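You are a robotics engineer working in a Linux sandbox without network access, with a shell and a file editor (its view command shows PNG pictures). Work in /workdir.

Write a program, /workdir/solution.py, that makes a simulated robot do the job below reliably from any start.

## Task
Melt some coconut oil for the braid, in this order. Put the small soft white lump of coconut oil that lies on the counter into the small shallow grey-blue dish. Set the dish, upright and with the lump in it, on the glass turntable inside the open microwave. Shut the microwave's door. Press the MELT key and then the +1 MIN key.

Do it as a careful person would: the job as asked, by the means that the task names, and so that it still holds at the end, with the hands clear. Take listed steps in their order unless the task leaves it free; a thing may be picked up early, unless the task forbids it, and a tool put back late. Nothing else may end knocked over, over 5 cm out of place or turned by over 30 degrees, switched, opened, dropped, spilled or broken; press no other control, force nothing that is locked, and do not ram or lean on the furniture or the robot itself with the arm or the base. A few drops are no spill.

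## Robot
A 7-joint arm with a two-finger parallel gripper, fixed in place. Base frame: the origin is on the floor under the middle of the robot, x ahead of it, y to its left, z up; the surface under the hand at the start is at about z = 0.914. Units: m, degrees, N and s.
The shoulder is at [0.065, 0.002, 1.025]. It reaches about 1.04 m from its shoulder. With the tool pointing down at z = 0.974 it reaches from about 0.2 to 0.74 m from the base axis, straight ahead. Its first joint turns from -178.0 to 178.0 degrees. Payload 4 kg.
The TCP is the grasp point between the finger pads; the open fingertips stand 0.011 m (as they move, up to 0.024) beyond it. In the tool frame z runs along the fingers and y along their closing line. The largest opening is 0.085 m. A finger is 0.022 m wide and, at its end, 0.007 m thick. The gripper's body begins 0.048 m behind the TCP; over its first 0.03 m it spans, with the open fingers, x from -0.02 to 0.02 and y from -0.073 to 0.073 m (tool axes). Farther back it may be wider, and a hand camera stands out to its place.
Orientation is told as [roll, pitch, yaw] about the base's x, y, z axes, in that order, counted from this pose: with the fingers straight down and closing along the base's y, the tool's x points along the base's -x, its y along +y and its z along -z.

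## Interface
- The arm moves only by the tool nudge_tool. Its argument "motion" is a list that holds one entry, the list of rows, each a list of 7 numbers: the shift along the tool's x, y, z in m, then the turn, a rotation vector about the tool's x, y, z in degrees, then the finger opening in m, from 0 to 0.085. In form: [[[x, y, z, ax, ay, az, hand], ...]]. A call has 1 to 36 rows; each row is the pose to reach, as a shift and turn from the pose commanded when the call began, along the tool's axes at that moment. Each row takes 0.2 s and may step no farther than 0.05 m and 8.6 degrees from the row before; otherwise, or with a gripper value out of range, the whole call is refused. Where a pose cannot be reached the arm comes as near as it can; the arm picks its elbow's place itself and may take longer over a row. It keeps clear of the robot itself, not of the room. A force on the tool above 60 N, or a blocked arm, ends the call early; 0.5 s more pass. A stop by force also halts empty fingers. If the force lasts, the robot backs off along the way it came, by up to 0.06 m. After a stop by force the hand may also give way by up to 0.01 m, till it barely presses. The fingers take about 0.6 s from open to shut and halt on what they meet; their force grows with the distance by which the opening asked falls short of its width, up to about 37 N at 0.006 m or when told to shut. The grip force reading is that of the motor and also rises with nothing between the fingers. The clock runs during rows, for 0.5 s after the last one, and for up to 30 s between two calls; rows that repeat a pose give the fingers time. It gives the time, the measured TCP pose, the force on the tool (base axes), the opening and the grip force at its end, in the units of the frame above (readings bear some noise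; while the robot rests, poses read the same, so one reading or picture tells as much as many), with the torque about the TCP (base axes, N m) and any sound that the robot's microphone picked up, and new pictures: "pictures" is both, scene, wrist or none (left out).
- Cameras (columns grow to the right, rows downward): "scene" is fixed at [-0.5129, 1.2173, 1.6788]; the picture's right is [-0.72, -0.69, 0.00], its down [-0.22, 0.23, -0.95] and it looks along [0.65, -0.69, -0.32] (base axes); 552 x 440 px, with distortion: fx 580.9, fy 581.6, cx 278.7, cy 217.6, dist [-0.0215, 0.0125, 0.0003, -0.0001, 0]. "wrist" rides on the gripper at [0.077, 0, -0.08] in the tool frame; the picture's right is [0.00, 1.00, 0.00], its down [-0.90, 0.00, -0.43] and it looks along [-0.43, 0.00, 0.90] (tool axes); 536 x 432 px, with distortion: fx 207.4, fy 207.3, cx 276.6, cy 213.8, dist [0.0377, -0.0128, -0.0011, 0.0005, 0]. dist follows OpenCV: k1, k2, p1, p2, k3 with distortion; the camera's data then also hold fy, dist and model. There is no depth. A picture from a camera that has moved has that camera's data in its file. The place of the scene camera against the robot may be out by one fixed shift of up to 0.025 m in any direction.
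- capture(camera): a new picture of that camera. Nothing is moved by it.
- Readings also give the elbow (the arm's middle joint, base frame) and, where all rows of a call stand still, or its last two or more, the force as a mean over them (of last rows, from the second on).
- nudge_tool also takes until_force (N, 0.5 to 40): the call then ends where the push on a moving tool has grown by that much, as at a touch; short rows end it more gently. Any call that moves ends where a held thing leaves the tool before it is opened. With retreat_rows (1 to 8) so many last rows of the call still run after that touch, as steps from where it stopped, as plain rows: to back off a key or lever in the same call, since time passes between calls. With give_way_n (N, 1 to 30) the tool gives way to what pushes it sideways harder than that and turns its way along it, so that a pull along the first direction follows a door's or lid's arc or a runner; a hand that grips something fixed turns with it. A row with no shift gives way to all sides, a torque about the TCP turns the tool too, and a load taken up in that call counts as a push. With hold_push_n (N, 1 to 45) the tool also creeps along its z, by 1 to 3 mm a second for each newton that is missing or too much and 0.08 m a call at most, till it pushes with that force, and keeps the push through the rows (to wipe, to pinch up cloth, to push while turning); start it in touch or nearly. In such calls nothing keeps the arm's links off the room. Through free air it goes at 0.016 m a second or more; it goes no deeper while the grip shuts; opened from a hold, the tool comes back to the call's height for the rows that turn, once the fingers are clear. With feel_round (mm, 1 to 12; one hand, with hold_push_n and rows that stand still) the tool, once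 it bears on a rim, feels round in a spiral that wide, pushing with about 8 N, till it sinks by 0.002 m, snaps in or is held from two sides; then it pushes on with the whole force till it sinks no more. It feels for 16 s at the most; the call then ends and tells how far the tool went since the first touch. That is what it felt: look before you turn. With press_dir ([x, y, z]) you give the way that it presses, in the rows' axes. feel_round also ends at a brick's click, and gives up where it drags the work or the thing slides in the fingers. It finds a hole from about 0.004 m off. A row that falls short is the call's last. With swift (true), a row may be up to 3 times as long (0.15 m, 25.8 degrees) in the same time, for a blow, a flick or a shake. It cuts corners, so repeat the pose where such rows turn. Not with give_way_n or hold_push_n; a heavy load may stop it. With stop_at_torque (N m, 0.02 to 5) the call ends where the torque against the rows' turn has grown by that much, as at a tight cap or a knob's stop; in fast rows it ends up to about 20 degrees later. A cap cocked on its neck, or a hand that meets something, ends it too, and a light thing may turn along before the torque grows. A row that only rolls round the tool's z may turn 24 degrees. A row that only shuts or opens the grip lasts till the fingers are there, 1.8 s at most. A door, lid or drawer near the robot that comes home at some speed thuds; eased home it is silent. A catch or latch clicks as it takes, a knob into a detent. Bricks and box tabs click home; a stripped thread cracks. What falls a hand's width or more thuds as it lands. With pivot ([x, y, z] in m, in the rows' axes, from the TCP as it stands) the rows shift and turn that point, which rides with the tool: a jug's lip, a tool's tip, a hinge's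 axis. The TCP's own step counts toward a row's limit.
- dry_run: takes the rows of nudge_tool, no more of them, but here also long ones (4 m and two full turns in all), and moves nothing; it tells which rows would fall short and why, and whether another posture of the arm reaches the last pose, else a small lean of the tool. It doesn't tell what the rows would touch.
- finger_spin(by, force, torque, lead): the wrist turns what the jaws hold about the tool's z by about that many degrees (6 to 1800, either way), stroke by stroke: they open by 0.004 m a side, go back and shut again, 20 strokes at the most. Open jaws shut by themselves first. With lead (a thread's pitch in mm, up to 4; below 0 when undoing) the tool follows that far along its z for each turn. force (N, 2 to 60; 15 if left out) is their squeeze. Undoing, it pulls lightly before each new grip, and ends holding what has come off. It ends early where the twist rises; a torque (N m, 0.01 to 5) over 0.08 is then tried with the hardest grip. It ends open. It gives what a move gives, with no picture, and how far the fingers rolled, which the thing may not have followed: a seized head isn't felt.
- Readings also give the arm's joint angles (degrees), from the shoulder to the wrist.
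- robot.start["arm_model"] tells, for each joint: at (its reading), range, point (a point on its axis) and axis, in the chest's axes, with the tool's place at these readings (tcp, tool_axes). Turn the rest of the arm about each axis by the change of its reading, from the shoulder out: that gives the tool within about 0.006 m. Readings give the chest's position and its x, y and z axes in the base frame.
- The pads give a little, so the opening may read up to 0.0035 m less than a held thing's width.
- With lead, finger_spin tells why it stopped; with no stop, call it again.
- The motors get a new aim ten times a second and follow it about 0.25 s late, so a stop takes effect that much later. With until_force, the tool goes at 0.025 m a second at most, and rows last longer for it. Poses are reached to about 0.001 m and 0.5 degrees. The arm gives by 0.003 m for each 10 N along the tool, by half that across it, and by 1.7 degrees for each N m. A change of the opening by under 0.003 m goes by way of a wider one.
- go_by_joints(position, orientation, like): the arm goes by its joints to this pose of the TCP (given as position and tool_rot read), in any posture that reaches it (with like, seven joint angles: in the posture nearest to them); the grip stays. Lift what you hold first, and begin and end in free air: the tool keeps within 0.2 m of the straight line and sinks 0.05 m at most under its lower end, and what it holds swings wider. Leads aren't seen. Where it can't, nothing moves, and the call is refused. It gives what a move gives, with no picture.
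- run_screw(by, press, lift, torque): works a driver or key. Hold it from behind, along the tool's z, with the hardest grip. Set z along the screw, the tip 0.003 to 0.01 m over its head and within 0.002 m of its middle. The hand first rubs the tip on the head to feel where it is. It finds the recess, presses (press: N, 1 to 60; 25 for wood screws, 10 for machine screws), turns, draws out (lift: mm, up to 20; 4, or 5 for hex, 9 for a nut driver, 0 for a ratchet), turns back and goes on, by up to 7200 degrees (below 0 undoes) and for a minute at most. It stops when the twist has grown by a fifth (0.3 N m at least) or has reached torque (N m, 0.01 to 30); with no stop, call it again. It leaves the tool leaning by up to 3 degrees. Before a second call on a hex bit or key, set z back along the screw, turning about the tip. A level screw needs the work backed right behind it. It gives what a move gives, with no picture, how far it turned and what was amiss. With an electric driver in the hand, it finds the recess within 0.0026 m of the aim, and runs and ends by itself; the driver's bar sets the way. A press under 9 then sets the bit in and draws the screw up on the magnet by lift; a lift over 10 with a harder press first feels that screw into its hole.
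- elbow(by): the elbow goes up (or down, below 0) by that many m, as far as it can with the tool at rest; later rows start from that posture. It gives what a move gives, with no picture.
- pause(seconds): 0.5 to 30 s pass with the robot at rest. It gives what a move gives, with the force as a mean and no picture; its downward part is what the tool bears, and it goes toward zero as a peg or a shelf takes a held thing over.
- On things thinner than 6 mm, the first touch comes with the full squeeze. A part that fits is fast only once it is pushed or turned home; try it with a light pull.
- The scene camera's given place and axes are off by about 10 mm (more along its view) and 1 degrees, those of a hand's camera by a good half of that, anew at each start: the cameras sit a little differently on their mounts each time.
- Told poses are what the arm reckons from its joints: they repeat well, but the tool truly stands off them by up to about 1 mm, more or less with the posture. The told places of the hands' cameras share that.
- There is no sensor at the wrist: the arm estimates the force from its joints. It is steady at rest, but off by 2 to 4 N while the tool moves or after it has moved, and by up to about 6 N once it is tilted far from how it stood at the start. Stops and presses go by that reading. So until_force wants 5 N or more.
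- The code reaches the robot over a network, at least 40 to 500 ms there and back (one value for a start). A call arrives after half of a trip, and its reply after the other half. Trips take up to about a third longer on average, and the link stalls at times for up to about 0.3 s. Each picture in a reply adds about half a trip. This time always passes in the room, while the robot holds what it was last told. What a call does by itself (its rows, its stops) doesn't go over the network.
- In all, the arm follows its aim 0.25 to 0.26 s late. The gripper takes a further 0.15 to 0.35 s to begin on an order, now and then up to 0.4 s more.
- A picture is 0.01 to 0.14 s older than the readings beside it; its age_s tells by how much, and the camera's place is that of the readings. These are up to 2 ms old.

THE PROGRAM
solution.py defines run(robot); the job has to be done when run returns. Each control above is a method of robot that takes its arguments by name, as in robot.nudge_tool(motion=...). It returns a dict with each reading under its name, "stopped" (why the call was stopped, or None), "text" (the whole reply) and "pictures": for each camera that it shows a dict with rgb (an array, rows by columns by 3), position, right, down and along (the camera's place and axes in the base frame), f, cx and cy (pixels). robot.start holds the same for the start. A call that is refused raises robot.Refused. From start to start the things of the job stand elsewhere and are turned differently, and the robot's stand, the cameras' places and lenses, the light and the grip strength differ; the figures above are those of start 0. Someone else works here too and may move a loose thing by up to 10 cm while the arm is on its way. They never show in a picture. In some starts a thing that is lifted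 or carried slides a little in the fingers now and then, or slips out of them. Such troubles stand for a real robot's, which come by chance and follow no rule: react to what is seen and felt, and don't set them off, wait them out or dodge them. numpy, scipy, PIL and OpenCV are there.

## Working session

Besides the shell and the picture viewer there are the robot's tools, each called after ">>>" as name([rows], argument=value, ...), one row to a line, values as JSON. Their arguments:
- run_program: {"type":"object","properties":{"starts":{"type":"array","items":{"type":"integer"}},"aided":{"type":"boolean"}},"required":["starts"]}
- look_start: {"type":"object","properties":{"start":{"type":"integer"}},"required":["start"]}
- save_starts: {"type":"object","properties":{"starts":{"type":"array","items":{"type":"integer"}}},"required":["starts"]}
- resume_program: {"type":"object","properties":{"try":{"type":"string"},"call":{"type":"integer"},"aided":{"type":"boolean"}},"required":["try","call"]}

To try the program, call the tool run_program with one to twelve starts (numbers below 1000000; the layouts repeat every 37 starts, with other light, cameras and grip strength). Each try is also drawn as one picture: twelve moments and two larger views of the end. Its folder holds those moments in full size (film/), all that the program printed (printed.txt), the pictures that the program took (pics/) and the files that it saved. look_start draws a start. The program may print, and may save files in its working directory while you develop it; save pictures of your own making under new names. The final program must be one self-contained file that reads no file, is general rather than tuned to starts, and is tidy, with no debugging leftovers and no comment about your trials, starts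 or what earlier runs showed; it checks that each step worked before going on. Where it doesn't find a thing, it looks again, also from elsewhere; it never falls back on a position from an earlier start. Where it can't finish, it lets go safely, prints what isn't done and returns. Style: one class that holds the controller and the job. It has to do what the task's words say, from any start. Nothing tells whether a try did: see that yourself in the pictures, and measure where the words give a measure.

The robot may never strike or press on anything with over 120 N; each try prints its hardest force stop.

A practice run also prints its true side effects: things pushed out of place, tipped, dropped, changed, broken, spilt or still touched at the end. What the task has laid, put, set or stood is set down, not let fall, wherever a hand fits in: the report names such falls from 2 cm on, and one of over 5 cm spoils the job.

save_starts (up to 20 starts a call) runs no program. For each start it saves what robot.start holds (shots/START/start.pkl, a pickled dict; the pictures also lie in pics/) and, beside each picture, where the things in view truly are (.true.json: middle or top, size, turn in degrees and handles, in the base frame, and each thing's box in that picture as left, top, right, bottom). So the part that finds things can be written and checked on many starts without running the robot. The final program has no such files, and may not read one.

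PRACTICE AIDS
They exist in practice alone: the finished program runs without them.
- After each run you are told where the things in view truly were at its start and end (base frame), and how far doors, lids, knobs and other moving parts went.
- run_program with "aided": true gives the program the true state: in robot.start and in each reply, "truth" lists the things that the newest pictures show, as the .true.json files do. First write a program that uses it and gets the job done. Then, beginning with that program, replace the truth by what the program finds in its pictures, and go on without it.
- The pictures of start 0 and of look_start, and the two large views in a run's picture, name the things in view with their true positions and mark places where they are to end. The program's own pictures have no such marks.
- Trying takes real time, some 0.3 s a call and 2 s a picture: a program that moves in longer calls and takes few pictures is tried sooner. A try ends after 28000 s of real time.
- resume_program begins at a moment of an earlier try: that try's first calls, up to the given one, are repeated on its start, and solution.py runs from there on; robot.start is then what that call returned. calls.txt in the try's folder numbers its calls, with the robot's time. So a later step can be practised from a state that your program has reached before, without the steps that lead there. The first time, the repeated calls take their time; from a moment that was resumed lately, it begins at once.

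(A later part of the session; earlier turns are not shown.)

```bash
cd /workdir && sed -n 420,780p dev/core.py
```

```text
        """For each side of the cavity's mouth, the pixels where dark turns to bright."""
        offsets = np.arange(-span - 3, span + 3.1, 0.25)
        sides, edges = list(zip(MOUTH, np.roll(MOUTH, -1, axis=0))), []
        if bearing(MOUTH[1] - self.camera(view)[0]) > 38:
            del sides[1]  # The key panel stands before it.
        for start, end in sides:
            points = start + np.linspace(0.08, 0.92, 24)[:, None] * (end - start)
            pixels = self.project(view, points)
            along = self.project(view, points + 0.01 * (end - start)) - pixels
            inward = along[:, ::-1] * [-1, 1] / (np.linalg.norm(along, axis=1)[:, None] + 1e-9)
            lines, seen = self.read(view, view.rgb[..., 1],
                                    pixels[:, None] + offsets[:, None] * inward[:, None])
            found = []
            for pixel, normal, line, clear in zip(pixels, inward, lines, seen):
                at = 12 + np.argmax((line[8:] - line[:-8])[8:-8])
                rise = np.maximum.accumulate(line[at - 12:at + 13])
                if clear[at - 12:at + 13].all() and rise[-1] - rise[0] > 90:
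                    middle = np.interp((rise[0] + rise[-1]) / 2, rise, offsets[at - 12:at + 13])
                    found.append(pixel + middle * normal)
            if len(found) > 5:
                edges.append((view, start, end, np.array(found)))
        return edges

    def fit_microwave(self, views):
        """Fit the microwave's place and the camera's mount to the pads and the cavity's edges."""
        def misfit(values):
            twist, bloom = values[3:6], values[6]
            self.set_frame(*values[:3])
            self.mount = np.r_[pads - Rotation.from_rotvec(twist).apply(pads + shift), twist]
            errors = [(values - guess) / [0.05, 0.05, 5, 0.01, 0.01, 0.01, 0.5]]
            for view, start, end, pixels in edges:
                place, axes = self.camera(view)
                normal = np.cross(start - place, end - place)
                normal *= view.matrix[0, 0] / np.linalg.norm((normal @ axes)[:2])
                errors.append(self.rays(view, pixels) @ normal - bloom)
            return np.concatenate(errors)

        pads = (PAD_EDGES[:, :2].mean(axis=(0, 1)) * [1, 0, 1] - self.lens) @ self.lens_axes
        shift = self.pads_shift(views)
        values = guess = np.r_[self.origin[:2], bearing(self.axes[:, 0]), np.zeros(4)]
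        for span, scale in ((20, 3.0), (8, 1.0), (3, 0.7)):
            edges = [edge for view in views for edge in self.mouth_edges(view, span)]
            values = least_squares(misfit, values, loss="soft_l1", f_scale=scale, x_scale="jac").x
            errors = np.abs(misfit(values))
        return len(edges) >= 3 * len(views) and np.median(errors) < 1.2

    def find_microwave(self):
        """Look round for the open microwave, then measure it and the camera from close by."""
        for heading, reach in ((0, 0.42), (-40, 0.42), (40, 0.42), (65, 0.5), (20, 0.5),
                               (-20, 0.5), (-65, 0.5)):
            self.set_frame(0, 0, 0)
            self.move(*[(reach * level(angle) + 1.32 * UP, aim(angle, 30))
                        for angle in np.linspace(bearing(self.position), heading, 5)[1:]])
            views = [self.look()]
            if not (self.spot_microwave(views[0]) and self.fit_microwave(views)):
                continue
            for place, roll in (((-0.36, -0.4, 1.32), 0), ((-0.28, -0.19, 1.2), -55),
                                ((-0.25, -0.33, 1.26), -115)):
                self.move(self.view_pose(np.array(place), MOUTH.mean(axis=0), roll))
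                views.append(self.look())
                good = self.fit_microwave(views)
            if good:
                self.door = self.door_angle(views)
                return
            self.move(self.neutral(WRIST_DOWN))
        raise RuntimeError("the open microwave was not found")

    def door_angle(self, views):
        """The opening at which the door's upper and lower edge best part dark from bright."""
        lengths = np.linspace(0.06, DOOR_WIDTH - 0.02, 40)[:, None] * [0, -1, 0]
        edges = lengths + np.array([[[-DOOR_INSIDE, 0, DOOR_BOTTOM]],
                                    [[-DOOR_OUTSIDE, 0, DOOR_TOP]]])
        outward = 0.003 * np.array([[[1, 0, -1]], [[-1, 0, 1]]])
        reds = [np.log(view.rgb[..., 0] + 15) for view in views]

        def contrast(angle):
            total = 0
            for view, red in zip(views, reds):
                outer, seen = self.sample(view, red, (edges + outward) @ turn(angle))
                inner, also = self.sample(view, red, (edges - outward) @ turn(angle))
                total += np.clip(outer - inner, -0.8, 0.8)[seen & also].sum()
            return total

        return max(np.arange(30, 105, 0.5), key=contrast)

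    # ---------------------------------------------- finding the dish and the lump

    def rim_fit(self, view, centre, fewest=18):
        """Fit a level circle to the edge of the pale patch round centre."""
        def misfit(values):
            return np.r_[np.linalg.norm(edge[:, :2] - values[:2], axis=1) - values[2],
                         values[2] - DISH_RADIUS]

        spokes = np.array([level(angle) for angle in range(0, 360, 5)])
        radii = np.arange(0.028, 0.058, 0.0005)
        white = np.sqrt(view.white + 10)
        circle = np.array([*centre[:2], DISH_RADIUS])
        for slack in (0.01, 0.005, 0.003):
            middle = np.array([*circle[:2], centre[2]])
            lines, seen = self.sample(view, white, middle + radii[:, None] * spokes[:, None])
            drops = (lines[:, :-6] - lines[:, 6:]) * (seen[:, :-6] & seen[:, 6:])
            near = np.abs(radii[3:-3] - circle[2]) < slack
            visible = seen[:, np.abs(radii - circle[2]) < 0.003].all(axis=1)
            sharp = visible & ((drops * near).max(axis=1) > 1.0)
            if sharp.sum() < fewest:
                return None
            edge = middle + (radii[3:-3][(drops * near).argmax(axis=1)][:, None] * spokes)[sharp]
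            fit = least_squares(misfit, circle, loss="cauchy", f_scale=0.001)
            circle = fit.x
        on_circle = (np.abs(fit.fun[:-1]) < 0.0015).sum()
        inside, seen = self.sample(view, view.pale, middle + 0.034 * spokes)
        if on_circle < max(fewest, 0.65 * visible.sum()) or np.median(inside[seen]) < 0.35:
            return None
        return SimpleNamespace(place=np.array([*circle[:2], centre[2] - DISH_HEIGHT]),
                               radius=circle[2], share=on_circle / len(spokes))

    def dishes(self, view, around, spread):
        """Pale round rims of the dish's size and height near a place, the best first."""
        steps = np.arange(-spread - 0.05, spread + 0.05, 0.002)
        grid = around + DISH_HEIGHT * UP + lattice(steps, steps, [0])
        pale, seen = self.sample(view, view.pale, grid)
        distance = 0.002 * np.hypot(*np.mgrid[-25:26, -25:26])

        def ring_mean(radius):
            ring = (np.abs(distance - radius) < 0.002).astype(np.float32)
            count = cv2.filter2D(seen.astype(np.float32), -1, ring)
            return cv2.filter2D(pale * seen, -1, ring) / np.maximum(count, 0.3 * ring.sum())

        score = ring_mean(DISH_RADIUS - 0.004) - ring_mean(DISH_RADIUS + 0.005)
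        found = []
        for _ in range(6):
            row, column = np.unravel_index(score.argmax(), score.shape)
            if score[row, column] < 0.12:
                break
            cv2.circle(score, (int(column), int(row)), 12, 0, -1)
            dish = self.rim_fit(view, grid[row, column])
            if dish and abs(dish.radius - DISH_RADIUS) < 0.003:
                found.append(dish)
        return sorted(found, key=lambda dish: abs(dish.radius - DISH_RADIUS) / 0.006 - dish.share)

    def lumps(self, view, around, spread):
        """Small, sharply outlined white blocks with bare counter round them, the best first."""
        rim = (DISH_RADIUS + 0.002) * np.array([level(angle) for angle in range(0, 360, 10)])
        dish = self.project(view, self.dish + np.r_[rim + DISH_HEIGHT * UP, rim / 2])
        if (dish != -100).all():
            cv2.fillConvexPoly(view.free, cv2.convexHull(dish.astype(np.int32)), 0)
        found = []
        for threshold in (0.22, 0.35, 0.5):
            mask = (view.pale > threshold).astype(np.uint8) * view.free
            for contour in cv2.findContours(mask, cv2.RETR_LIST, cv2.CHAIN_APPROX_NONE)[0]:
                if not 12 < len(contour) < 500:
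                    continue
                outline = self.at_height(view, contour, COUNTER + 0.6 * LUMP_HEIGHT)
                flat = (outline[:, :2] - around[:2]).astype(np.float32)
                middle, sides, angle = cv2.minAreaRect(flat)
                if (np.hypot(*middle) > spread or not 0.012 < min(sides) < 0.04
                        or not 0.018 < max(sides) < 0.052
                        or cv2.contourArea(flat) < 0.68 * sides[0] * sides[1]):
                    continue
                centre = np.array([*(around[:2] + middle), outline[0, 2]])
                outward = (outline - centre) / np.linalg.norm(outline - centre, axis=1)[:, None]
                inner = np.median(self.sample(view, view.pale, outline - 0.005 * outward)[0])
                outer, seen = self.sample(view, view.pale, outline + 0.005 * outward)
                if seen.mean() < 0.6:
                    continue
                contrast = inner - np.percentile(outer[seen], 80)
                if contrast > 0.22:
                    blur = abs(threshold - (inner + np.median(outer[seen])) / 2)
                    found.append(SimpleNamespace(
                        place=np.array([*centre[:2], COUNTER]), width=min(sides), length=max(sides),
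                        heading=angle + 90 * (sides[1] > sides[0]), score=contrast - blur))
        return sorted(found, key=lambda lump: -lump.score)

    def lump_in_dish(self, view):
        """Where, from the dish's middle, three sides of a bright block show in it; or None."""
        steps = np.arange(-0.045, 0.0451, 0.001)
        grid = lattice(steps, steps, [0])
        radius, shade = np.linalg.norm(grid, axis=-1), np.log(view.white + 20)
        top = self.dish + (DISH_FLOOR + LUMP_HEIGHT) * UP
        best, place = 0.05, None
        for angle in range(0, 180, 10):
            offsets = grid @ turn(angle).T
            patch = self.sample(view, shade, top + offsets)[0]
            rises = [cv2.blur((slope - cv2.blur(slope, (9, 9))) * (radius < 0.037), along)
                     for slope, along in zip(np.gradient(patch), ((13, 1), (1, 13)))]
            for halves in combinations(np.rint(LUMP_SIZE / 0.002).astype(int), 2):
                sides = [np.roll(cv2.dilate(sign * rises[axis], np.ones((4, 4))),
                                 sign * halves[axis], axis) for axis in (0, 1) for sign in (1, -1)]
                score = np.sort(sides, axis=0)[1] * (radius < 0.026)
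                if score.max() > best:
                    best, place = score.max(), offsets.reshape(-1, 3)[score.argmax()]
        return place

    def close_pose(self, place):
        """A pose that puts the camera straight above a place on the counter."""
        outward, lens = bearing(place - self.shoulder), place + 0.2 * UP
        tools = [self.overhead(lens - 0.08 * UP - self.lens[0] * level(outward + swing),
                               outward + swing) for swing in (0, -25, 25, -50, 50)]
        return self.roomiest([(lens - tool @ self.lens, tool) for tool in tools])

    def search(self, finder, hint):
        """Look for a thing at hint, then all over the counter; return it as seen from close by."""
        def confirm(place):
            for _ in range(3):
                pose = self.close_pose(place)
                if ((turn(self.door) @ place)[0] < 0 or place[0] > 0
                        or self.clearance(*pose) < 0.008
                        or self.posture(*pose, WRIST_DOWN)[1] > 0.73):
                    return None
                self.move(pose)
                view = self.look()
                found = finder(view, place, 0.13)
                if not found:
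                    return None
                moved, place = np.linalg.norm(found[0].place - place), found[0].place
                if moved < 0.025:
                    found[0].view = view
                    return found[0]
            return None

        self.bend_wrist(WRIST_DOWN)
        self.opening = OPEN
        thing = None if hint is None else confirm(hint)
        for x, y, ahead in ((-0.4, -0.47, 0.14), (-0.58, -0.45, 0.14), (-0.25, -0.45, 0.14),
                            (-0.35, -0.52, 0.02), (-0.5, -0.38, 0.2)):
            target = np.array([x, y + ahead, COUNTER])
            pose = self.view_pose(np.array([x, y, 1.32]), target)
            if thing or self.ease(*pose, WRIST_DOWN) < 0:
                continue
            self.move(self.lifted(), pose)
            tried = []
            for candidate in finder(self.look(), target, 0.42):
                if not thing and all(np.linalg.norm(candidate.place - old) > 0.03 for old in tried):
                    tried.append(candidate.place)
                    thing = confirm(candidate.place)
        return thing

    # ---------------------------------------------------------------- the lump

    def pale_at_pads(self, view):
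        """For the left and the right pad, which share of the space before it is white."""
        gap = self.reading["finger_gap"]
        points = np.array([[(x, side * (gap / 2 - y), finger_reach(gap) - 0.004)
                            for x, y in product((-0.013, -0.011, -0.009), (0.004, 0.006, 0.008))]
                           for side in (-1, 1)])
        pale = self.sample(view, view.pale, self.position + points @ self.tool.T)[0]
        return (pale > 0.3).mean(axis=1)

    def lump_poses(self, place, headings):
        """Poses in which the fingers hold the top of the lump while its foot is at place."""
        tools = [self.overhead(place + 0.06 * UP, heading) for heading in headings]
        return [(place + self.overhang * UP - finger_reach(self.opening) * tool[:, 2], tool)
                for tool in tools]

    def pick_lump(self, lump):
        """Take the lump by its top with a light squeeze and lift it higher than the dish's rim."""
        def room(grip):
            finger = (grip[1] / 2 + 0.015) * level(grip[0] + 90)
            return min(0.014, *(np.linalg.norm(lump.place + side * finger - self.dish) - DISH_RADIUS
                                for side in (-1, 1)))

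        heading, width = max((lump.heading, lump.width), (lump.heading + 90, lump.length), key=room)
        outward = bearing(lump.place - self.shoulder)
        ahead = outward + wrap(heading - outward, 180)
        self.overhang = max(LUMP_HEIGHT, LUMP_SIZE.prod() / (lump.width * lump.length)) - LUMP_GRIP
        self.opening = width
        grasp, tool = self.roomiest(
            self.lump_poses(lump.place, [ahead, outward + wrap(ahead + 180 - outward)]))
        self.opening = width + 0.02
        self.move((grasp + 0.035 * UP, tool))
        if not self.lumps(self.look(), lump.place, 0.006):
            return False
        for squeeze in (0.0022, 0.004, 0.0058):
            if self.glide([(grasp, tool)], step=0.008, until_force=6):
                return False
            self.settle(grasp, tool)
            self.fingers(width - squeeze)
            if self.reading["grip_force"] > 0.7:
                self.rest_height = grasp[2]
                slipped = self.glide([(grasp + LUMP_LIFT * UP, tool)], step=0.012)
                return not slipped and self.pale_at_pads(self.look()).min() > 0.5
            self.fingers(width + 0.008)
            grasp, self.overhang = grasp - 0.0015 * UP, self.overhang - 0.0015
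        return False

    def dish_below(self):
        """Carry the lump low to above the dish, wherever that is now; return the laying pose."""
        for _ in range(4):
            position, tool = self.roomiest(self.lump_poses(self.dish, (100, 75, 125, 50, 25)))
            if self.glide([(position + LUMP_LIFT * UP, tool)], step=0.025):
                return None
            found = self.dishes(self.look(), self.dish, 0.12)
            if found and found[0].share > 0.3:
                shift = found[0].place - self.dish
                if np.linalg.norm(shift) < 0.005:
                    return position + shift, tool
            outward = bearing(self.dish - self.shoulder)
            for side in (0, 0.08, -0.08):
                if not found:
                    spot = self.dish - 0.13 * level(outward) + side * level(outward + 90)
                    if self.glide([(spot + 0.07 * UP, aim(outward, 50))], step=0.025):
                        return None
                    found = self.dishes(self.look(), self.dish, 0.2)
            if not found:
                break
            self.dish = found[0].place
        position, tool = self.roomiest(self.lump_poses(self.lump, (100, 55, 145)))
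        self.glide([(position + LUMP_LIFT * UP, tool)], step=0.025)
        return None

    def lay_lump(self):
        """Lay the lump on the dish's floor, a little away from the wall that will be pinched."""
        for _ in range(3):
            pose = self.dish_below()
            if pose is None:
                return False
            spot, tool = pose[0] + [0, 0.005, DISH_FLOOR + 0.001], pose[1]
            above = spot + (LUMP_LIFT - DISH_FLOOR) * UP
            stopped = self.glide([(above, tool), (spot, tool)], step=0.008, until_force=6)
            if not stopped or self.position[2] < spot[2] + 0.012:
                self.release_lump()
                return True
            self.glide([(above, tool)], step=0.012)
        return False

    def release_lump(self):
        """Leave the lump in the dish; if it clings to a pad, wipe it off on the rim."""
        self.rest_height = None
        self.fingers(self.opening + 0.008)
        self.opening += 0.007
        start, tool = self.position, self.tool
        back = -0.025 * level(bearing(tool[:, 0]))
        self.move((start + 0.004 * UP, tool))
        for _ in range(3):
            self.move((start + 0.028 * UP, tool), (start + 0.042 * UP + back, tool), step=0.012)
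            view = self.look()
            pale = self.pale_at_pads(view)
            if pale.max() < 0.7 or self.lump_in_dish(view) is not None:
                return
            sideways = tool[:, 1] * (1 if pale[1] > pale[0] else -1)
            pad = sideways * self.opening / 2 + finger_reach(self.opening) * tool[:, 2]
            rim = self.dish + (DISH_HEIGHT + 0.002 + 0.011 * abs(tool[2, 0])) * UP
            self.move(*[(rim + part * level(bearing(sideways)) - pad, tool)
                        for part in (self.opening / 2, DISH_RADIUS)], step=0.005)

    def fill_dish(self):
        """Bring the lump into the dish; return once it is seen there."""
        for _ in range(9):
            dish = self.search(self.dishes, self.dish)
            if dish is None:
                raise RuntimeError("the dish was not found upright on the counter")
            self.dish = dish.place
            inside = self.lump_in_dish(dish.view)
            if inside is not None:
                self.crowded = [bearing(inside)] if np.linalg.norm(inside) > 0.012 else []
                return
            lump = self.search(self.lumps, self.lump)
            if lump is None:
                raise RuntimeError("the lump was not found")
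            self.lump = lump.place
            if not (self.pick_lump(lump) and self.lay_lump()):
```

```bash
cd /workdir && sed -n 780,1040p dev/core.py
```

```text
            if not (self.pick_lump(lump) and self.lay_lump()):
                self.lump = np.array([*self.position[:2], COUNTER])
                self.let_go()
                self.move((self.position + 0.05 * UP, self.tool), step=0.015)
        raise RuntimeError("the lump could not be brought into the dish")

    # ---------------------------------------------------------------- the dish

    @staticmethod
    def pinch(foot, heading):
        """The pose in which the pads lie along the right-hand wall of a dish standing at foot."""
        slope, pitch = np.radians([WALL_SLOPE, PINCH_PITCH])
        along, down = np.array([1.0, 0, 0]), np.array([0, np.cos(slope), -np.sin(slope)])
        dip = np.arcsin(np.sin(pitch) / np.sin(slope))
        z = np.cos(dip) * along + np.sin(dip) * down
        x = np.sin(dip) * along - np.cos(dip) * down
        corner = ([0, 0.002 - DISH_RADIUS, DISH_HEIGHT] + PINCH_DEPTH * down
                  + PINCH_DEPTH / np.tan(2 * dip) * along)
        swing = turn(heading - bearing(z))
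        return (foot + swing @ (corner - TIP_EDGE[2] * z + TIP_EDGE[0] * x),
                swing @ np.column_stack([x, np.cross(z, x), z]))

    def plan_setting(self):
        """The place on the turntable, and the heading, that leave the arm and hand most room."""
        def merit(plan):
            foot, heading = plan
            pose = self.pinch(foot + 0.012 * UP, heading)
            return (2 * min(self.ease(*pose, WRIST_UP), 6)
                    + min(self.clearance(*pose), 0.012) / 0.0005
                    - np.linalg.norm(foot - TURNTABLE) / 0.005 - abs(heading - 10) / 20)

        feet = TURNTABLE + lattice(np.arange(-0.06, 0.001, 0.01), (-0.015, -0.01, -0.005, 0), [0])
        return max(product(feet.reshape(-1, 3), range(10, 31, 3)), key=merit)

    def plan_pinch(self, porch, last):
        """The heading from which the dish is best taken and carried to the porch."""
        def merit(heading):
            poses = [self.pinch(self.dish + part * (porch - self.dish),
                                heading + part * (last - heading)) for part in (0, 0.25, 0.5, 0.75)]
            poses.append(self.hover(*poses[0]))
            ease = min(self.ease(*pose, WRIST_UP) for pose in poses)
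            return (min(22, ease) + 2 * min(12, ease)
                    + min(0.03, *(self.clearance(*pose) for pose in poses)) / 0.001
                    - sum(max(0, 50 - abs(wrap(heading - 90 - side))) for side in self.crowded) / 3
                    - abs(heading - 25) / 8)

        return max(np.arange(-45, min(65, bearing(self.dish - self.shoulder)), 5), key=merit)

    @staticmethod
    def hover(position, tool, distance=0.045):
        return position + distance * (0.9 * UP - 0.4 * tool[:, 2]), tool

    def pinch_wall(self, grasp, tool):
        """Come down astride the dish's wall and shut the fingers; tell whether they hold it."""
        if not self.glide([(grasp, tool)], step=0.006, until_force=8):
            self.settle(grasp, tool)
            self.fingers(0)
            if 0.004 < self.reading["finger_gap"] < 0.011:
                self.rest_height = grasp[2]
                return True
            self.fingers(PINCH_OPENING)
        self.move(self.hover(grasp, tool, 0.028), step=0.012)
        return False

    def take_dish(self, porch, last):
        """Pinch the dish's wall where it stands now; return the heading, or None."""
        self.opening = PINCH_OPENING
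        self.bend_wrist(WRIST_UP)
        for _ in range(4):
            heading = self.plan_pinch(porch, last)
            grasp, tool = self.pinch(self.dish, heading)
            self.move((grasp + 0.05 * UP - 0.06 * level(heading), tool))
            found = self.dishes(self.look(), self.dish, 0.15)
            if not found:
                return None
            moved, self.dish = np.linalg.norm(found[0].place - self.dish), found[0].place
            if moved > 0.01:
                continue
            grasp, tool = self.pinch(self.dish, heading)
            self.move(self.hover(grasp, tool, 0.028), step=0.02)
            still = self.rim_fit(self.look(), self.dish + DISH_HEIGHT * UP, fewest=10)
            if still is None or np.linalg.norm(still.place - self.dish) > 0.007:
                continue
            if self.pinch_wall(grasp, tool):
                return heading
            self.crowded.append(heading - 90)
        return None

    def carry(self, *way):
        """Carry the dish's foot through places; tell whether it kept its seat in the fingers."""
        gap = self.reading["finger_gap"]
        stopped = self.glide([self.pinch(foot, heading) for foot, heading in way], step=0.02)
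        return not stopped and abs(self.reading["finger_gap"] - gap) < 0.0012

    def dish_inside(self):
        """Back out of the cavity; return where the dish stands upright in it, or None."""
        tool = self.tool
        raised = self.position + 0.021 * UP - 0.02 * tool[:, 2] * [1, 1, 0]
        self.move((raised, tool), (raised - [0.05, 0, 0], tool), step=0.012)
        self.move((np.array([min(-0.05, self.position[0]), *raised[1:]]), tool), step=0.02)
        lens = np.array([-0.13, -0.21, 1.11])
        self.move(self.view_pose(lens, TURNTABLE - [0.05, 0, 0]))
        view = self.look()
        feet = lattice(np.arange(0.03, 0.27, 0.002), np.arange(-0.3, -0.05, 0.002),
                       [TURNTABLE[2]]).reshape(-1, 3)
        front = np.array([level(bearing(lens - TURNTABLE) + angle) for angle in range(-70, 71, 10)])
        red = np.log(view.rgb[..., 0] + 20)
        inside, wall, below = (
            self.sample(view, red, feet[:, None] + radius * front + height * UP)[0]
            for radius, height in ((0.036, 0.03), (0.039, 0.022), (0.04, 0)))
        darker = np.clip(np.minimum(inside, below) - wall, -1, 1).mean(axis=1)
        return feet[darker.argmax()] if darker.max() > 0.25 else None

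    def load_dish(self):
        """Take the dish to the turntable; tell whether it is then seen standing on it."""
        goal, last = self.plan_setting()
        porch = np.array([-0.07, goal[1], COUNTER])
        heading = self.take_dish(porch, last)
        if heading is None:
            return False
        low, high = 0.015 * UP, goal + 0.012 * UP
        clear = np.array([min(self.dish[0], porch[0]), *self.dish[1:]])
        if not (self.carry((self.dish + low, heading))
                and self.carry((clear + low, heading), (porch + low, last))):
            foot = self.position - self.pinch(np.zeros(3), bearing(self.tool[:, 2]))[0]
            self.dish = np.array([*foot[:2], COUNTER])
            self.let_go()
            self.move(self.hover(self.position, self.tool), step=0.01)
            return False
        self.dish = porch
        self.carry(*[(np.array([x, goal[1], high[2] - drop]), last)
                     for x, drop in ((-0.055, 0.025), (-0.02, 0.009), (0.01, 0), (goal[0], 0))])
        for _ in range(3):
            self.let_go(self.pinch(goal - 0.002 * UP, last)[0][2])
            foot = self.dish_inside()
            if foot is None or np.linalg.norm(foot - TURNTABLE) < 0.068:
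                return foot is not None
            grasp, tool = self.pinch(foot, last)
            above = self.hover(grasp, tool, 0.028)[0]
            self.move((np.array([-0.05, *above[1:]]), tool), (above, tool), step=0.02)
            if self.pinch_wall(grasp, tool):
                self.carry((foot + 0.012 * UP, last), (high, last))
        raise RuntimeError("the dish is in the microwave but not well on the turntable")

    # ------------------------------------------------------ the door and the keys

    @staticmethod
    def door_pose(angle, heading, pitch, gap=0.0):
        """The pose in which the shut fingers touch the outside of the door near its free edge."""
        outward, along = -turn(-angle)[:, 0], -turn(-angle)[:, 1]
        corner = DOOR_WIDTH * along + (DOOR_OUTSIDE + gap) * outward + 1.12 * UP
        slant = heading + angle - 90
        if slant > 0:
            tip = corner + 0.022 * level(heading)
        else:
            tip = corner - (0.022 + 0.02 * min(1, -slant / 60)) * along
        tool = aim(heading, pitch)
        return tip - tool @ (TIP_EDGE + [0, 0.007, 0]), tool

    def lamp_lit(self):
        """Whether the cavity's warm light shows through the door's window."""
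        view = self.look()
        window = lattice([-DOOR_OUTSIDE], np.linspace(-0.24, -0.1, 15), np.linspace(1.02, 1.1, 9))
        return np.median(self.sample(view, view.rgb[..., 0] - view.rgb[..., 2], window)[0]) > 30

    def shut_door(self):
        """Hook the door's free edge, swing it round and ease it into its latch."""
        def sweep(plan, angles, gap=0.0):
            first, last, pitch = plan
            return [self.door_pose(angle, last + (first - last) * angle / self.door, pitch, gap)
                    for angle in angles]

        def merit(plan):
            poses = sweep(plan, np.linspace(self.door, 0, 9))
            return (min(20, *(self.ease(*pose, WRIST_UP) for pose in poses))
                    - (np.abs(np.subtract(plan, [115 - self.door, 15, 15])) / [4, 5, 5]).sum())

        plan = max(product(np.arange(100, 135, 5) - self.door, (-5, 5, 15, 25), (5, 15, 25)),
                   key=merit)
        hook, tool = sweep(plan, [self.door], 0.024)[0]
        behind = hook - 0.06 * tool[:, 2]
        self.opening = 0.0
        self.move((behind + 0.13 * turn(-self.door)[:, 0] + 0.02 * UP, tool), (behind, tool))
        self.move((hook, tool), step=0.015)
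        self.move(*sweep(plan, np.linspace(self.door, 8, 37)), step=0.018)
        for force in (15, 25, 35):
            self.glide(sweep(plan, [5, 2.5, 0]) + sweep(plan, [0], -0.0004 * force - 0.004),
                       step=0.003, until_force=force)
            clicked = self.clicked
            self.move(*sweep(plan, [0], 0.07), step=0.02)
            if clicked or not self.lamp_lit():
                return
        raise RuntimeError("the door did not latch")

    def read_display(self):
        """Face the panel; return a mask of the lit digits, and how far off their place they are."""
        self.move((DISPLAY + [-0.07, -0.005, -0.065], aim(0, 10)))
        view = self.look()
        grid = lattice([0], np.arange(-0.032, 0.032, 0.00025), np.arange(-0.017, 0.017, 0.00025))
        red, green = (self.sample(view, view.rgb[..., hue], DISPLAY + grid)[0] for hue in (0, 1))
        lit = (green > (np.percentile(green, 97) + np.median(green)) / 2) & (green > red)
        if lit.mean() < 0.03:
            raise RuntimeError("the display was not found")
        low, high = np.percentile(grid[lit], [2, 98], axis=0)
        return lit, (low + high) / 2 * (np.abs(high - low - DIGITS).max() < 0.003)

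    def press(self, key):
        """Press a key once with the fingertips' edge, till it clicks or the display answers."""
        before, offset = self.read_display()
        tool = aim(0, 30)
        touch = key + offset - tool @ TIP_EDGE
        ready = touch - [0.01, 0, 0]
        for force in (7, 10, 13):
            self.move((ready - [0.01, 0, 0], tool), (ready, tool), step=0.02)
            self.settle(ready, tool)
            self.glide([(touch + [0.008, 0, 0], tool)], step=0.002, until_force=force)
            clicked = self.clicked
            self.move((ready - [0.01, 0, 0], tool), step=0.015)
            changed = (before != self.read_display()[0]).astype(np.uint8)
            if clicked or cv2.erode(changed, np.ones((5, 5), np.uint8)).sum() > 30:
                return
        raise RuntimeError("the key did not answer")

    # ----------------------------------------------------------------- the job

    def prepare(self):
        self.unfold()
        self.find_microwave()
        self.fill_dish()

    def set_dish_in(self):
        """Load the dish; after a slip or a miss, see to the lump again and start afresh."""
        for _ in range(7):
            if self.load_dish():
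                return
            self.fill_dish()
        raise RuntimeError("the dish could not be brought into the microwave")

    def run(self):
        """Do the steps in their order; where one fails, let go and tell what is left."""
        steps = [("put the lump into the dish", self.prepare),
                 ("set the dish with the lump on the turntable", self.set_dish_in),
                 ("shut the door", self.shut_door),
                 ("press MELT", lambda: self.press(MELT_KEY)),
                 ("press +1 MIN", lambda: self.press(MINUTE_KEY))]
        try:
            while steps:
                steps[0][1]()
                steps.pop(0)
        except (RuntimeError, ValueError, cv2.error, self.robot.Refused) as trouble:
            print(f"Stopped: {trouble}. Not done: {'; '.join(name for name, _ in steps)}.")
            if self.rest_height is not None:
                self.let_go()
        self.glide([(self.position + 0.025 * UP - 0.07 * self.tool[:, 2], self.tool)], step=0.02)


def run(robot):
    OilMelter(robot).run()
```

```bash
cd /workdir && cp dev/core.py solution.py && cp dev/core.py dev/final_025.py && python3 -m py_compile solution.py && grep -n "open(\|pickle\|truth\|print(" solution.py
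```

```text
1030:            print(f"Stopped: {trouble}. Not done: {'; '.join(name for name, _ in steps)}.")
```

>>> run_program(starts=[421,422,425,426,427,429,430,432,433,435,436,438])

```text
start 421: the program ran to its end; ended at 190 s after 91 calls; force stops 0; side effects: none; picture: runs/025_start421/film.png
truly, at the start (base frame, m): coconut oil lump middle [0.45, -0.1, 0.922]; melting dish middle [0.436, -0.372, 0.929], turned 179.0 degrees; plate glass top [0.598, -0.825, 0.96], turned -180.0 degrees; microwave door middle [0.745, -0.486, 1.055], turned to 80.0 degrees (shut 0.0, open 100.0); melt key middle [0.353, -0.648, 1.064], slid to -0.0 (shut 0.0, open 0.002); one minute key middle [0.353, -0.648, 1.05], slid to -0.0 (shut 0.0, open 0.002); coconut oil lid middle [0.67, 0.19, 0.991], turned -90.0 degrees; coconut oil jar middle [0.67, 0.19, 0.954], turned -90.0 degrees; oil dish middle [0.68, 0.05, 0.937], turned 180.0 degrees; mug middle [0.68, -0.125, 0.961], turned -30.0 degrees; teaspoon middle [0.7, 0.255, 0.921], turned -176.0 degrees; elastic hair tie middle [0.639, 0.334, 0.916]; oil brush middle [0.77, -0.045, 0.918], turned -177.0 degrees; oil bottle cap middle [0.85, 0.16, 1.049], turned -100.0 degrees; hair lock middle [0.71, 0.407, 1.222]; coconut oil bottle middle [0.85, 0.16, 0.984], turned -100.0 degrees
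truly, at the end (base frame, m): coconut oil lump middle [0.609, -0.781, 0.976]; melting dish middle [0.6, -0.79, 0.975], turned 169.0 degrees; microwave door middle [0.6, -0.661, 1.055], turned to -0.0 degrees (shut 0.0, open 100.0); melt key middle [0.353, -0.648, 1.064], slid to -0.0 (shut 0.0, open 0.002); one minute key middle [0.353, -0.648, 1.05], slid to -0.0 (shut 0.0, open 0.002); potato key middle [0.374, -0.648, 1.092], slid to -0.0 (shut 0.0, open 0.002); pizza key middle [0.353, -0.648, 1.092], slid to -0.0 (shut 0.0, open 0.002); plate key middle [0.374, -0.648, 1.078], slid to -0.0 (shut 0.0, open 0.002); veg key middle [0.353, -0.648, 1.078], slid to -0.0 (shut 0.0, open 0.002); soften key middle [0.374, -0.648, 1.064], slid to -0.0 (shut 0.0, open 0.002); popcorn key middle [0.395, -0.648, 1.092], slid to -0.0 (shut 0.0, open 0.002); drink key middle [0.395, -0.648, 1.078], slid to -0.0 (shut 0.0, open 0.002); reheat key middle [0.395, -0.648, 1.064], slid to -0.0 (shut 0.0, open 0.002); thirty second key middle [0.374, -0.648, 1.05], slid to -0.0 (shut 0.0, open 0.002); ten second key middle [0.395, -0.648, 1.05], slid to -0.0 (shut 0.0, open 0.002); two key middle [0.374, -0.648, 1.03], slid to -0.0 (shut 0.0, open 0.002)
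truly, parts that move: microwave door turns from 0 (shut) to 100 (open) degrees: 80 at the start, -0 to 80 on the way, -0 at the end; melt key slides from 0 (shut) to 2 (open) mm: -0 at the start, -0 to 1.1 on the way, -0 at the end; one minute key slides from 0 (shut) to 2 (open) mm: -0 at the start, -0 to 1 on the way, -0 at the end; pizza key slides from 0 (shut) to 2 (open) mm: -0 at the start, -0 to -0 on the way, -0 at the end; potato key slides from 0 (shut) to 2 (open) mm: -0 at the start, -0 to -0 on the way, -0 at the end; popcorn key slides from 0 (shut) to 2 (open) mm: -0 at the start, -0 to -0 on the way, -0 at the end; veg key slides from 0 (shut) to 2 (open) mm: -0 at the start, -0 to -0 on the way, -0 at the end; drink key slides from 0 (shut) to 2 (open) mm: -0 at the start, -0 to -0 on the way, -0 at the end

start 422: the program ran to its end; ended at 157 s after 71 calls; force stops 0; side effects: none; picture: runs/025_start422/film.png
truly, at the start (base frame, m): coconut oil lump middle [0.247, 0.389, 0.922]; melting dish middle [0.395, 0.272, 0.929], turned 137.0 degrees; plate glass top [0.865, -0.019, 0.96], turned -135.0 degrees; microwave door middle [0.729, 0.325, 1.055], turned to 80.0 degrees (shut 0.0, open 100.0); melt key middle [0.566, -0.067, 1.064], slid to -0.0 (shut 0.0, open 0.002); one minute key middle [0.566, -0.067, 1.05], slid to -0.0 (shut 0.0, open 0.002); pizza key middle [0.566, -0.067, 1.092], slid to -0.0 (shut 0.0, open 0.002); veg key middle [0.566, -0.067, 1.078], slid to -0.0 (shut 0.0, open 0.002); potato key middle [0.581, -0.052, 1.092], slid to -0.0 (shut 0.0, open 0.002); plate key middle [0.581, -0.052, 1.078], slid to -0.0 (shut 0.0, open 0.002); soften key middle [0.581, -0.052, 1.064], slid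 to -0.0 (shut 0.0, open 0.002); popcorn key middle [0.596, -0.037, 1.092], slid to -0.0 (shut 0.0, open 0.002); three key middle [0.566, -0.067, 1.03], slid to -0.0 (shut 0.0, open 0.002); thirty second key middle [0.581, -0.052, 1.05], slid to -0.0 (shut 0.0, open 0.002); drink key middle [0.596, -0.037, 1.078], slid to -0.0 (shut 0.0, open 0.002); reheat key middle [0.596, -0.037, 1.064], slid to -0.0 (shut 0.0, open 0.002)
truly, at the end (base frame, m): coconut oil lump middle [0.844, 0.01, 0.976]; melting dish middle [0.836, 0.007, 0.975], turned 123.0 degrees; microwave door middle [0.75, 0.098, 1.055], turned to -0.0 degrees (shut 0.0, open 100.0); melt key middle [0.566, -0.067, 1.064], slid to -0.0 (shut 0.0, open 0.002); one minute key middle [0.566, -0.067, 1.05], slid to -0.0 (shut 0.0, open 0.002); potato key middle [0.581, -0.052, 1.092], slid to -0.0 (shut 0.0, open 0.002); pizza key middle [0.566, -0.067, 1.092], slid to -0.0 (shut 0.0, open 0.002); plate key middle [0.581, -0.052, 1.078], slid to -0.0 (shut 0.0, open 0.002); veg key middle [0.566, -0.067, 1.078], slid to -0.0 (shut 0.0, open 0.002); soften key middle [0.581, -0.052, 1.064], slid to -0.0 (shut 0.0, open 0.002); popcorn key middle [0.596, -0.037, 1.092], slid to -0.0 (shut 0.0, open 0.002); drink key middle [0.596, -0.037, 1.078], slid to -0.0 (shut 0.0, open 0.002); reheat key middle [0.596, -0.037, 1.064], slid to -0.0 (shut 0.0, open 0.002); thirty second key middle [0.581, -0.052, 1.05], slid to -0.0 (shut 0.0, open 0.002); ten second key middle [0.596, -0.037, 1.05], slid to -0.0 (shut 0.0, open 0.002); two key middle [0.581, -0.052, 1.03], slid to -0.0 (shut 0.0, open 0.002)
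truly, parts that move: microwave door turns from 0 (shut) to 100 (open) degrees: 80 at the start, -0 to 80 on the way, -0 at the end; melt key slides from 0 (shut) to 2 (open) mm: -0 at the start, -0 to 1 on the way, -0 at the end; one minute key slides from 0 (shut) to 2 (open) mm: -0 at the start, -0 to 1 on the way, -0 at the end; pizza key slides from 0 (shut) to 2 (open) mm: -0 at the start, -0 to -0 on the way, -0 at the end; veg key slides from 0 (shut) to 2 (open) mm: -0 at the start, -0 to -0 on the way, -0 at the end; potato key slides from 0 (shut) to 2 (open) mm: -0 at the start, -0 to -0 on the way, -0 at the end; plate key slides from 0 (shut) to 2 (open) mm: -0 at the start, -0 to -0 on the way, -0 at the end; soften key slides from 0 (shut) to 2 (open) mm: -0 at the start, -0 to -0 on the way, -0 at the end

start 425: the program ran to its end; ended at 209 s after 89 calls; force stops 0; side effects: none; picture: runs/025_start425/film.png
truly, at the start (base frame, m): coconut oil lump middle [0.389, 0.247, 0.922]; melting dish middle [0.453, -0.006, 0.929], turned 137.0 degrees; plate glass top [1.007, -0.16, 0.96], turned -135.0 degrees; microwave door middle [0.87, 0.184, 1.055], turned to 80.0 degrees (shut 0.0, open 100.0); mug middle [0.538, 0.304, 0.961], turned 15.0 degrees; potato key middle [0.722, -0.194, 1.092], slid to -0.0 (shut 0.0, open 0.002); plate key middle [0.722, -0.194, 1.078], slid to -0.0 (shut 0.0, open 0.002); thirty second key middle [0.722, -0.194, 1.05], slid to -0.0 (shut 0.0, open 0.002); popcorn key middle [0.737, -0.179, 1.092], slid to -0.0 (shut 0.0, open 0.002); reheat key middle [0.737, -0.179, 1.064], slid to -0.0 (shut 0.0, open 0.002); ten second key middle [0.737, -0.179, 1.05], slid to -0.0 (shut 0.0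, open 0.002); five key middle [0.722, -0.194, 1.016], slid to -0.0 (shut 0.0, open 0.002); one key middle [0.737, -0.179, 1.03], slid to -0.0 (shut 0.0, open 0.002); start key middle [0.707, -0.209, 0.985], slid to -0.0 (shut 0.0, open 0.002); eight key middle [0.722, -0.194, 1.0], slid to -0.0 (shut 0.0, open 0.002); four key middle [0.737, -0.179, 1.016], slid to -0.0 (shut 0.0, open 0.002)
truly, at the end (base frame, m): coconut oil lump middle [0.992, -0.129, 0.976]; melting dish middle [0.98, -0.132, 0.975], turned 146.0 degrees; microwave door middle [0.892, -0.043, 1.055], turned to -0.0 degrees (shut 0.0, open 100.0); melt key middle [0.707, -0.209, 1.064], slid to -0.0 (shut 0.0, open 0.002); one minute key middle [0.707, -0.209, 1.05], slid to -0.0 (shut 0.0, open 0.002); potato key middle [0.722, -0.194, 1.092], slid to -0.0 (shut 0.0, open 0.002); pizza key middle [0.707, -0.209, 1.092], slid to -0.0 (shut 0.0, open 0.002); plate key middle [0.722, -0.194, 1.078], slid to -0.0 (shut 0.0, open 0.002); veg key middle [0.707, -0.209, 1.078], slid to -0.0 (shut 0.0, open 0.002); soften key middle [0.722, -0.194, 1.064], slid to -0.0 (shut 0.0, open 0.002); popcorn key middle [0.737, -0.179, 1.092], slid to -0.0 (shut 0.0, open 0.002); drink key middle [0.737, -0.179, 1.078], slid to -0.0 (shut 0.0, open 0.002); reheat key middle [0.737, -0.179, 1.064], slid to -0.0 (shut 0.0, open 0.002); thirty second key middle [0.722, -0.194, 1.05], slid to -0.0 (shut 0.0, open 0.002); ten second key middle [0.737, -0.179, 1.05], slid to -0.0 (shut 0.0, open 0.002); two key middle [0.722, -0.194, 1.03], slid to -0.0 (shut 0.0, open 0.002)
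truly, parts that move: microwave door turns from 0 (shut) to 100 (open) degrees: 80 at the start, -0 to 80 on the way, -0 at the end; potato key slides from 0 (shut) to 2 (open) mm: -0 at the start, -0 to -0 on the way, -0 at the end; plate key slides from 0 (shut) to 2 (open) mm: -0 at the start, -0 to -0 on the way, -0 at the end; thirty second key slides from 0 (shut) to 2 (open) mm: -0 at the start, -0 to -0 on the way, -0 at the end; popcorn key slides from 0 (shut) to 2 (open) mm: -0 at the start, -0 to -0 on the way, -0 at the end; reheat key slides from 0 (shut) to 2 (open) mm: -0 at the start, -0 to -0 on the way, -0 at the end; ten second key slides from 0 (shut) to 2 (open) mm: -0 at the start, -0 to -0 on the way, -0 at the end; five key slides from 0 (shut) to 2 (open) mm: -0 at the start, -0 to -0 on the way, -0 at the end

start 426: the program ran to its end; ended at 195 s after 90 calls; force stops 0; side effects: none; picture: runs/025_start426/film.png
truly, at the start (base frame, m): coconut oil lump middle [0.389, 0.247, 0.922]; melting dish middle [0.542, 0.095, 0.929], turned -135.0 degrees; plate glass top [1.007, -0.16, 0.96], turned -135.0 degrees; microwave door middle [0.87, 0.184, 1.055], turned to 80.0 degrees (shut 0.0, open 100.0); melt key middle [0.707, -0.209, 1.064], slid to -0.0 (shut 0.0, open 0.002); one minute key middle [0.707, -0.209, 1.05], slid to -0.0 (shut 0.0, open 0.002); pizza key middle [0.707, -0.209, 1.092], slid to -0.0 (shut 0.0, open 0.002); veg key middle [0.707, -0.209, 1.078], slid to -0.0 (shut 0.0, open 0.002); plate key middle [0.722, -0.194, 1.078], slid to -0.0 (shut 0.0, open 0.002); soften key middle [0.722, -0.194, 1.064], slid to -0.0 (shut 0.0, open 0.002); thirty second key middle [0.722, -0.194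, 1.05], slid to -0.0 (shut 0.0, open 0.002); popcorn key middle [0.737, -0.179, 1.092], slid to -0.0 (shut 0.0, open 0.002); drink key middle [0.737, -0.179, 1.078], slid to -0.0 (shut 0.0, open 0.002); reheat key middle [0.737, -0.179, 1.064], slid to -0.0 (shut 0.0, open 0.002); ten second key middle [0.737, -0.179, 1.05], slid to -0.0 (shut 0.0, open 0.002); nine key middle [0.707, -0.209, 1.0], slid to -0.0 (shut 0.0, open 0.002)
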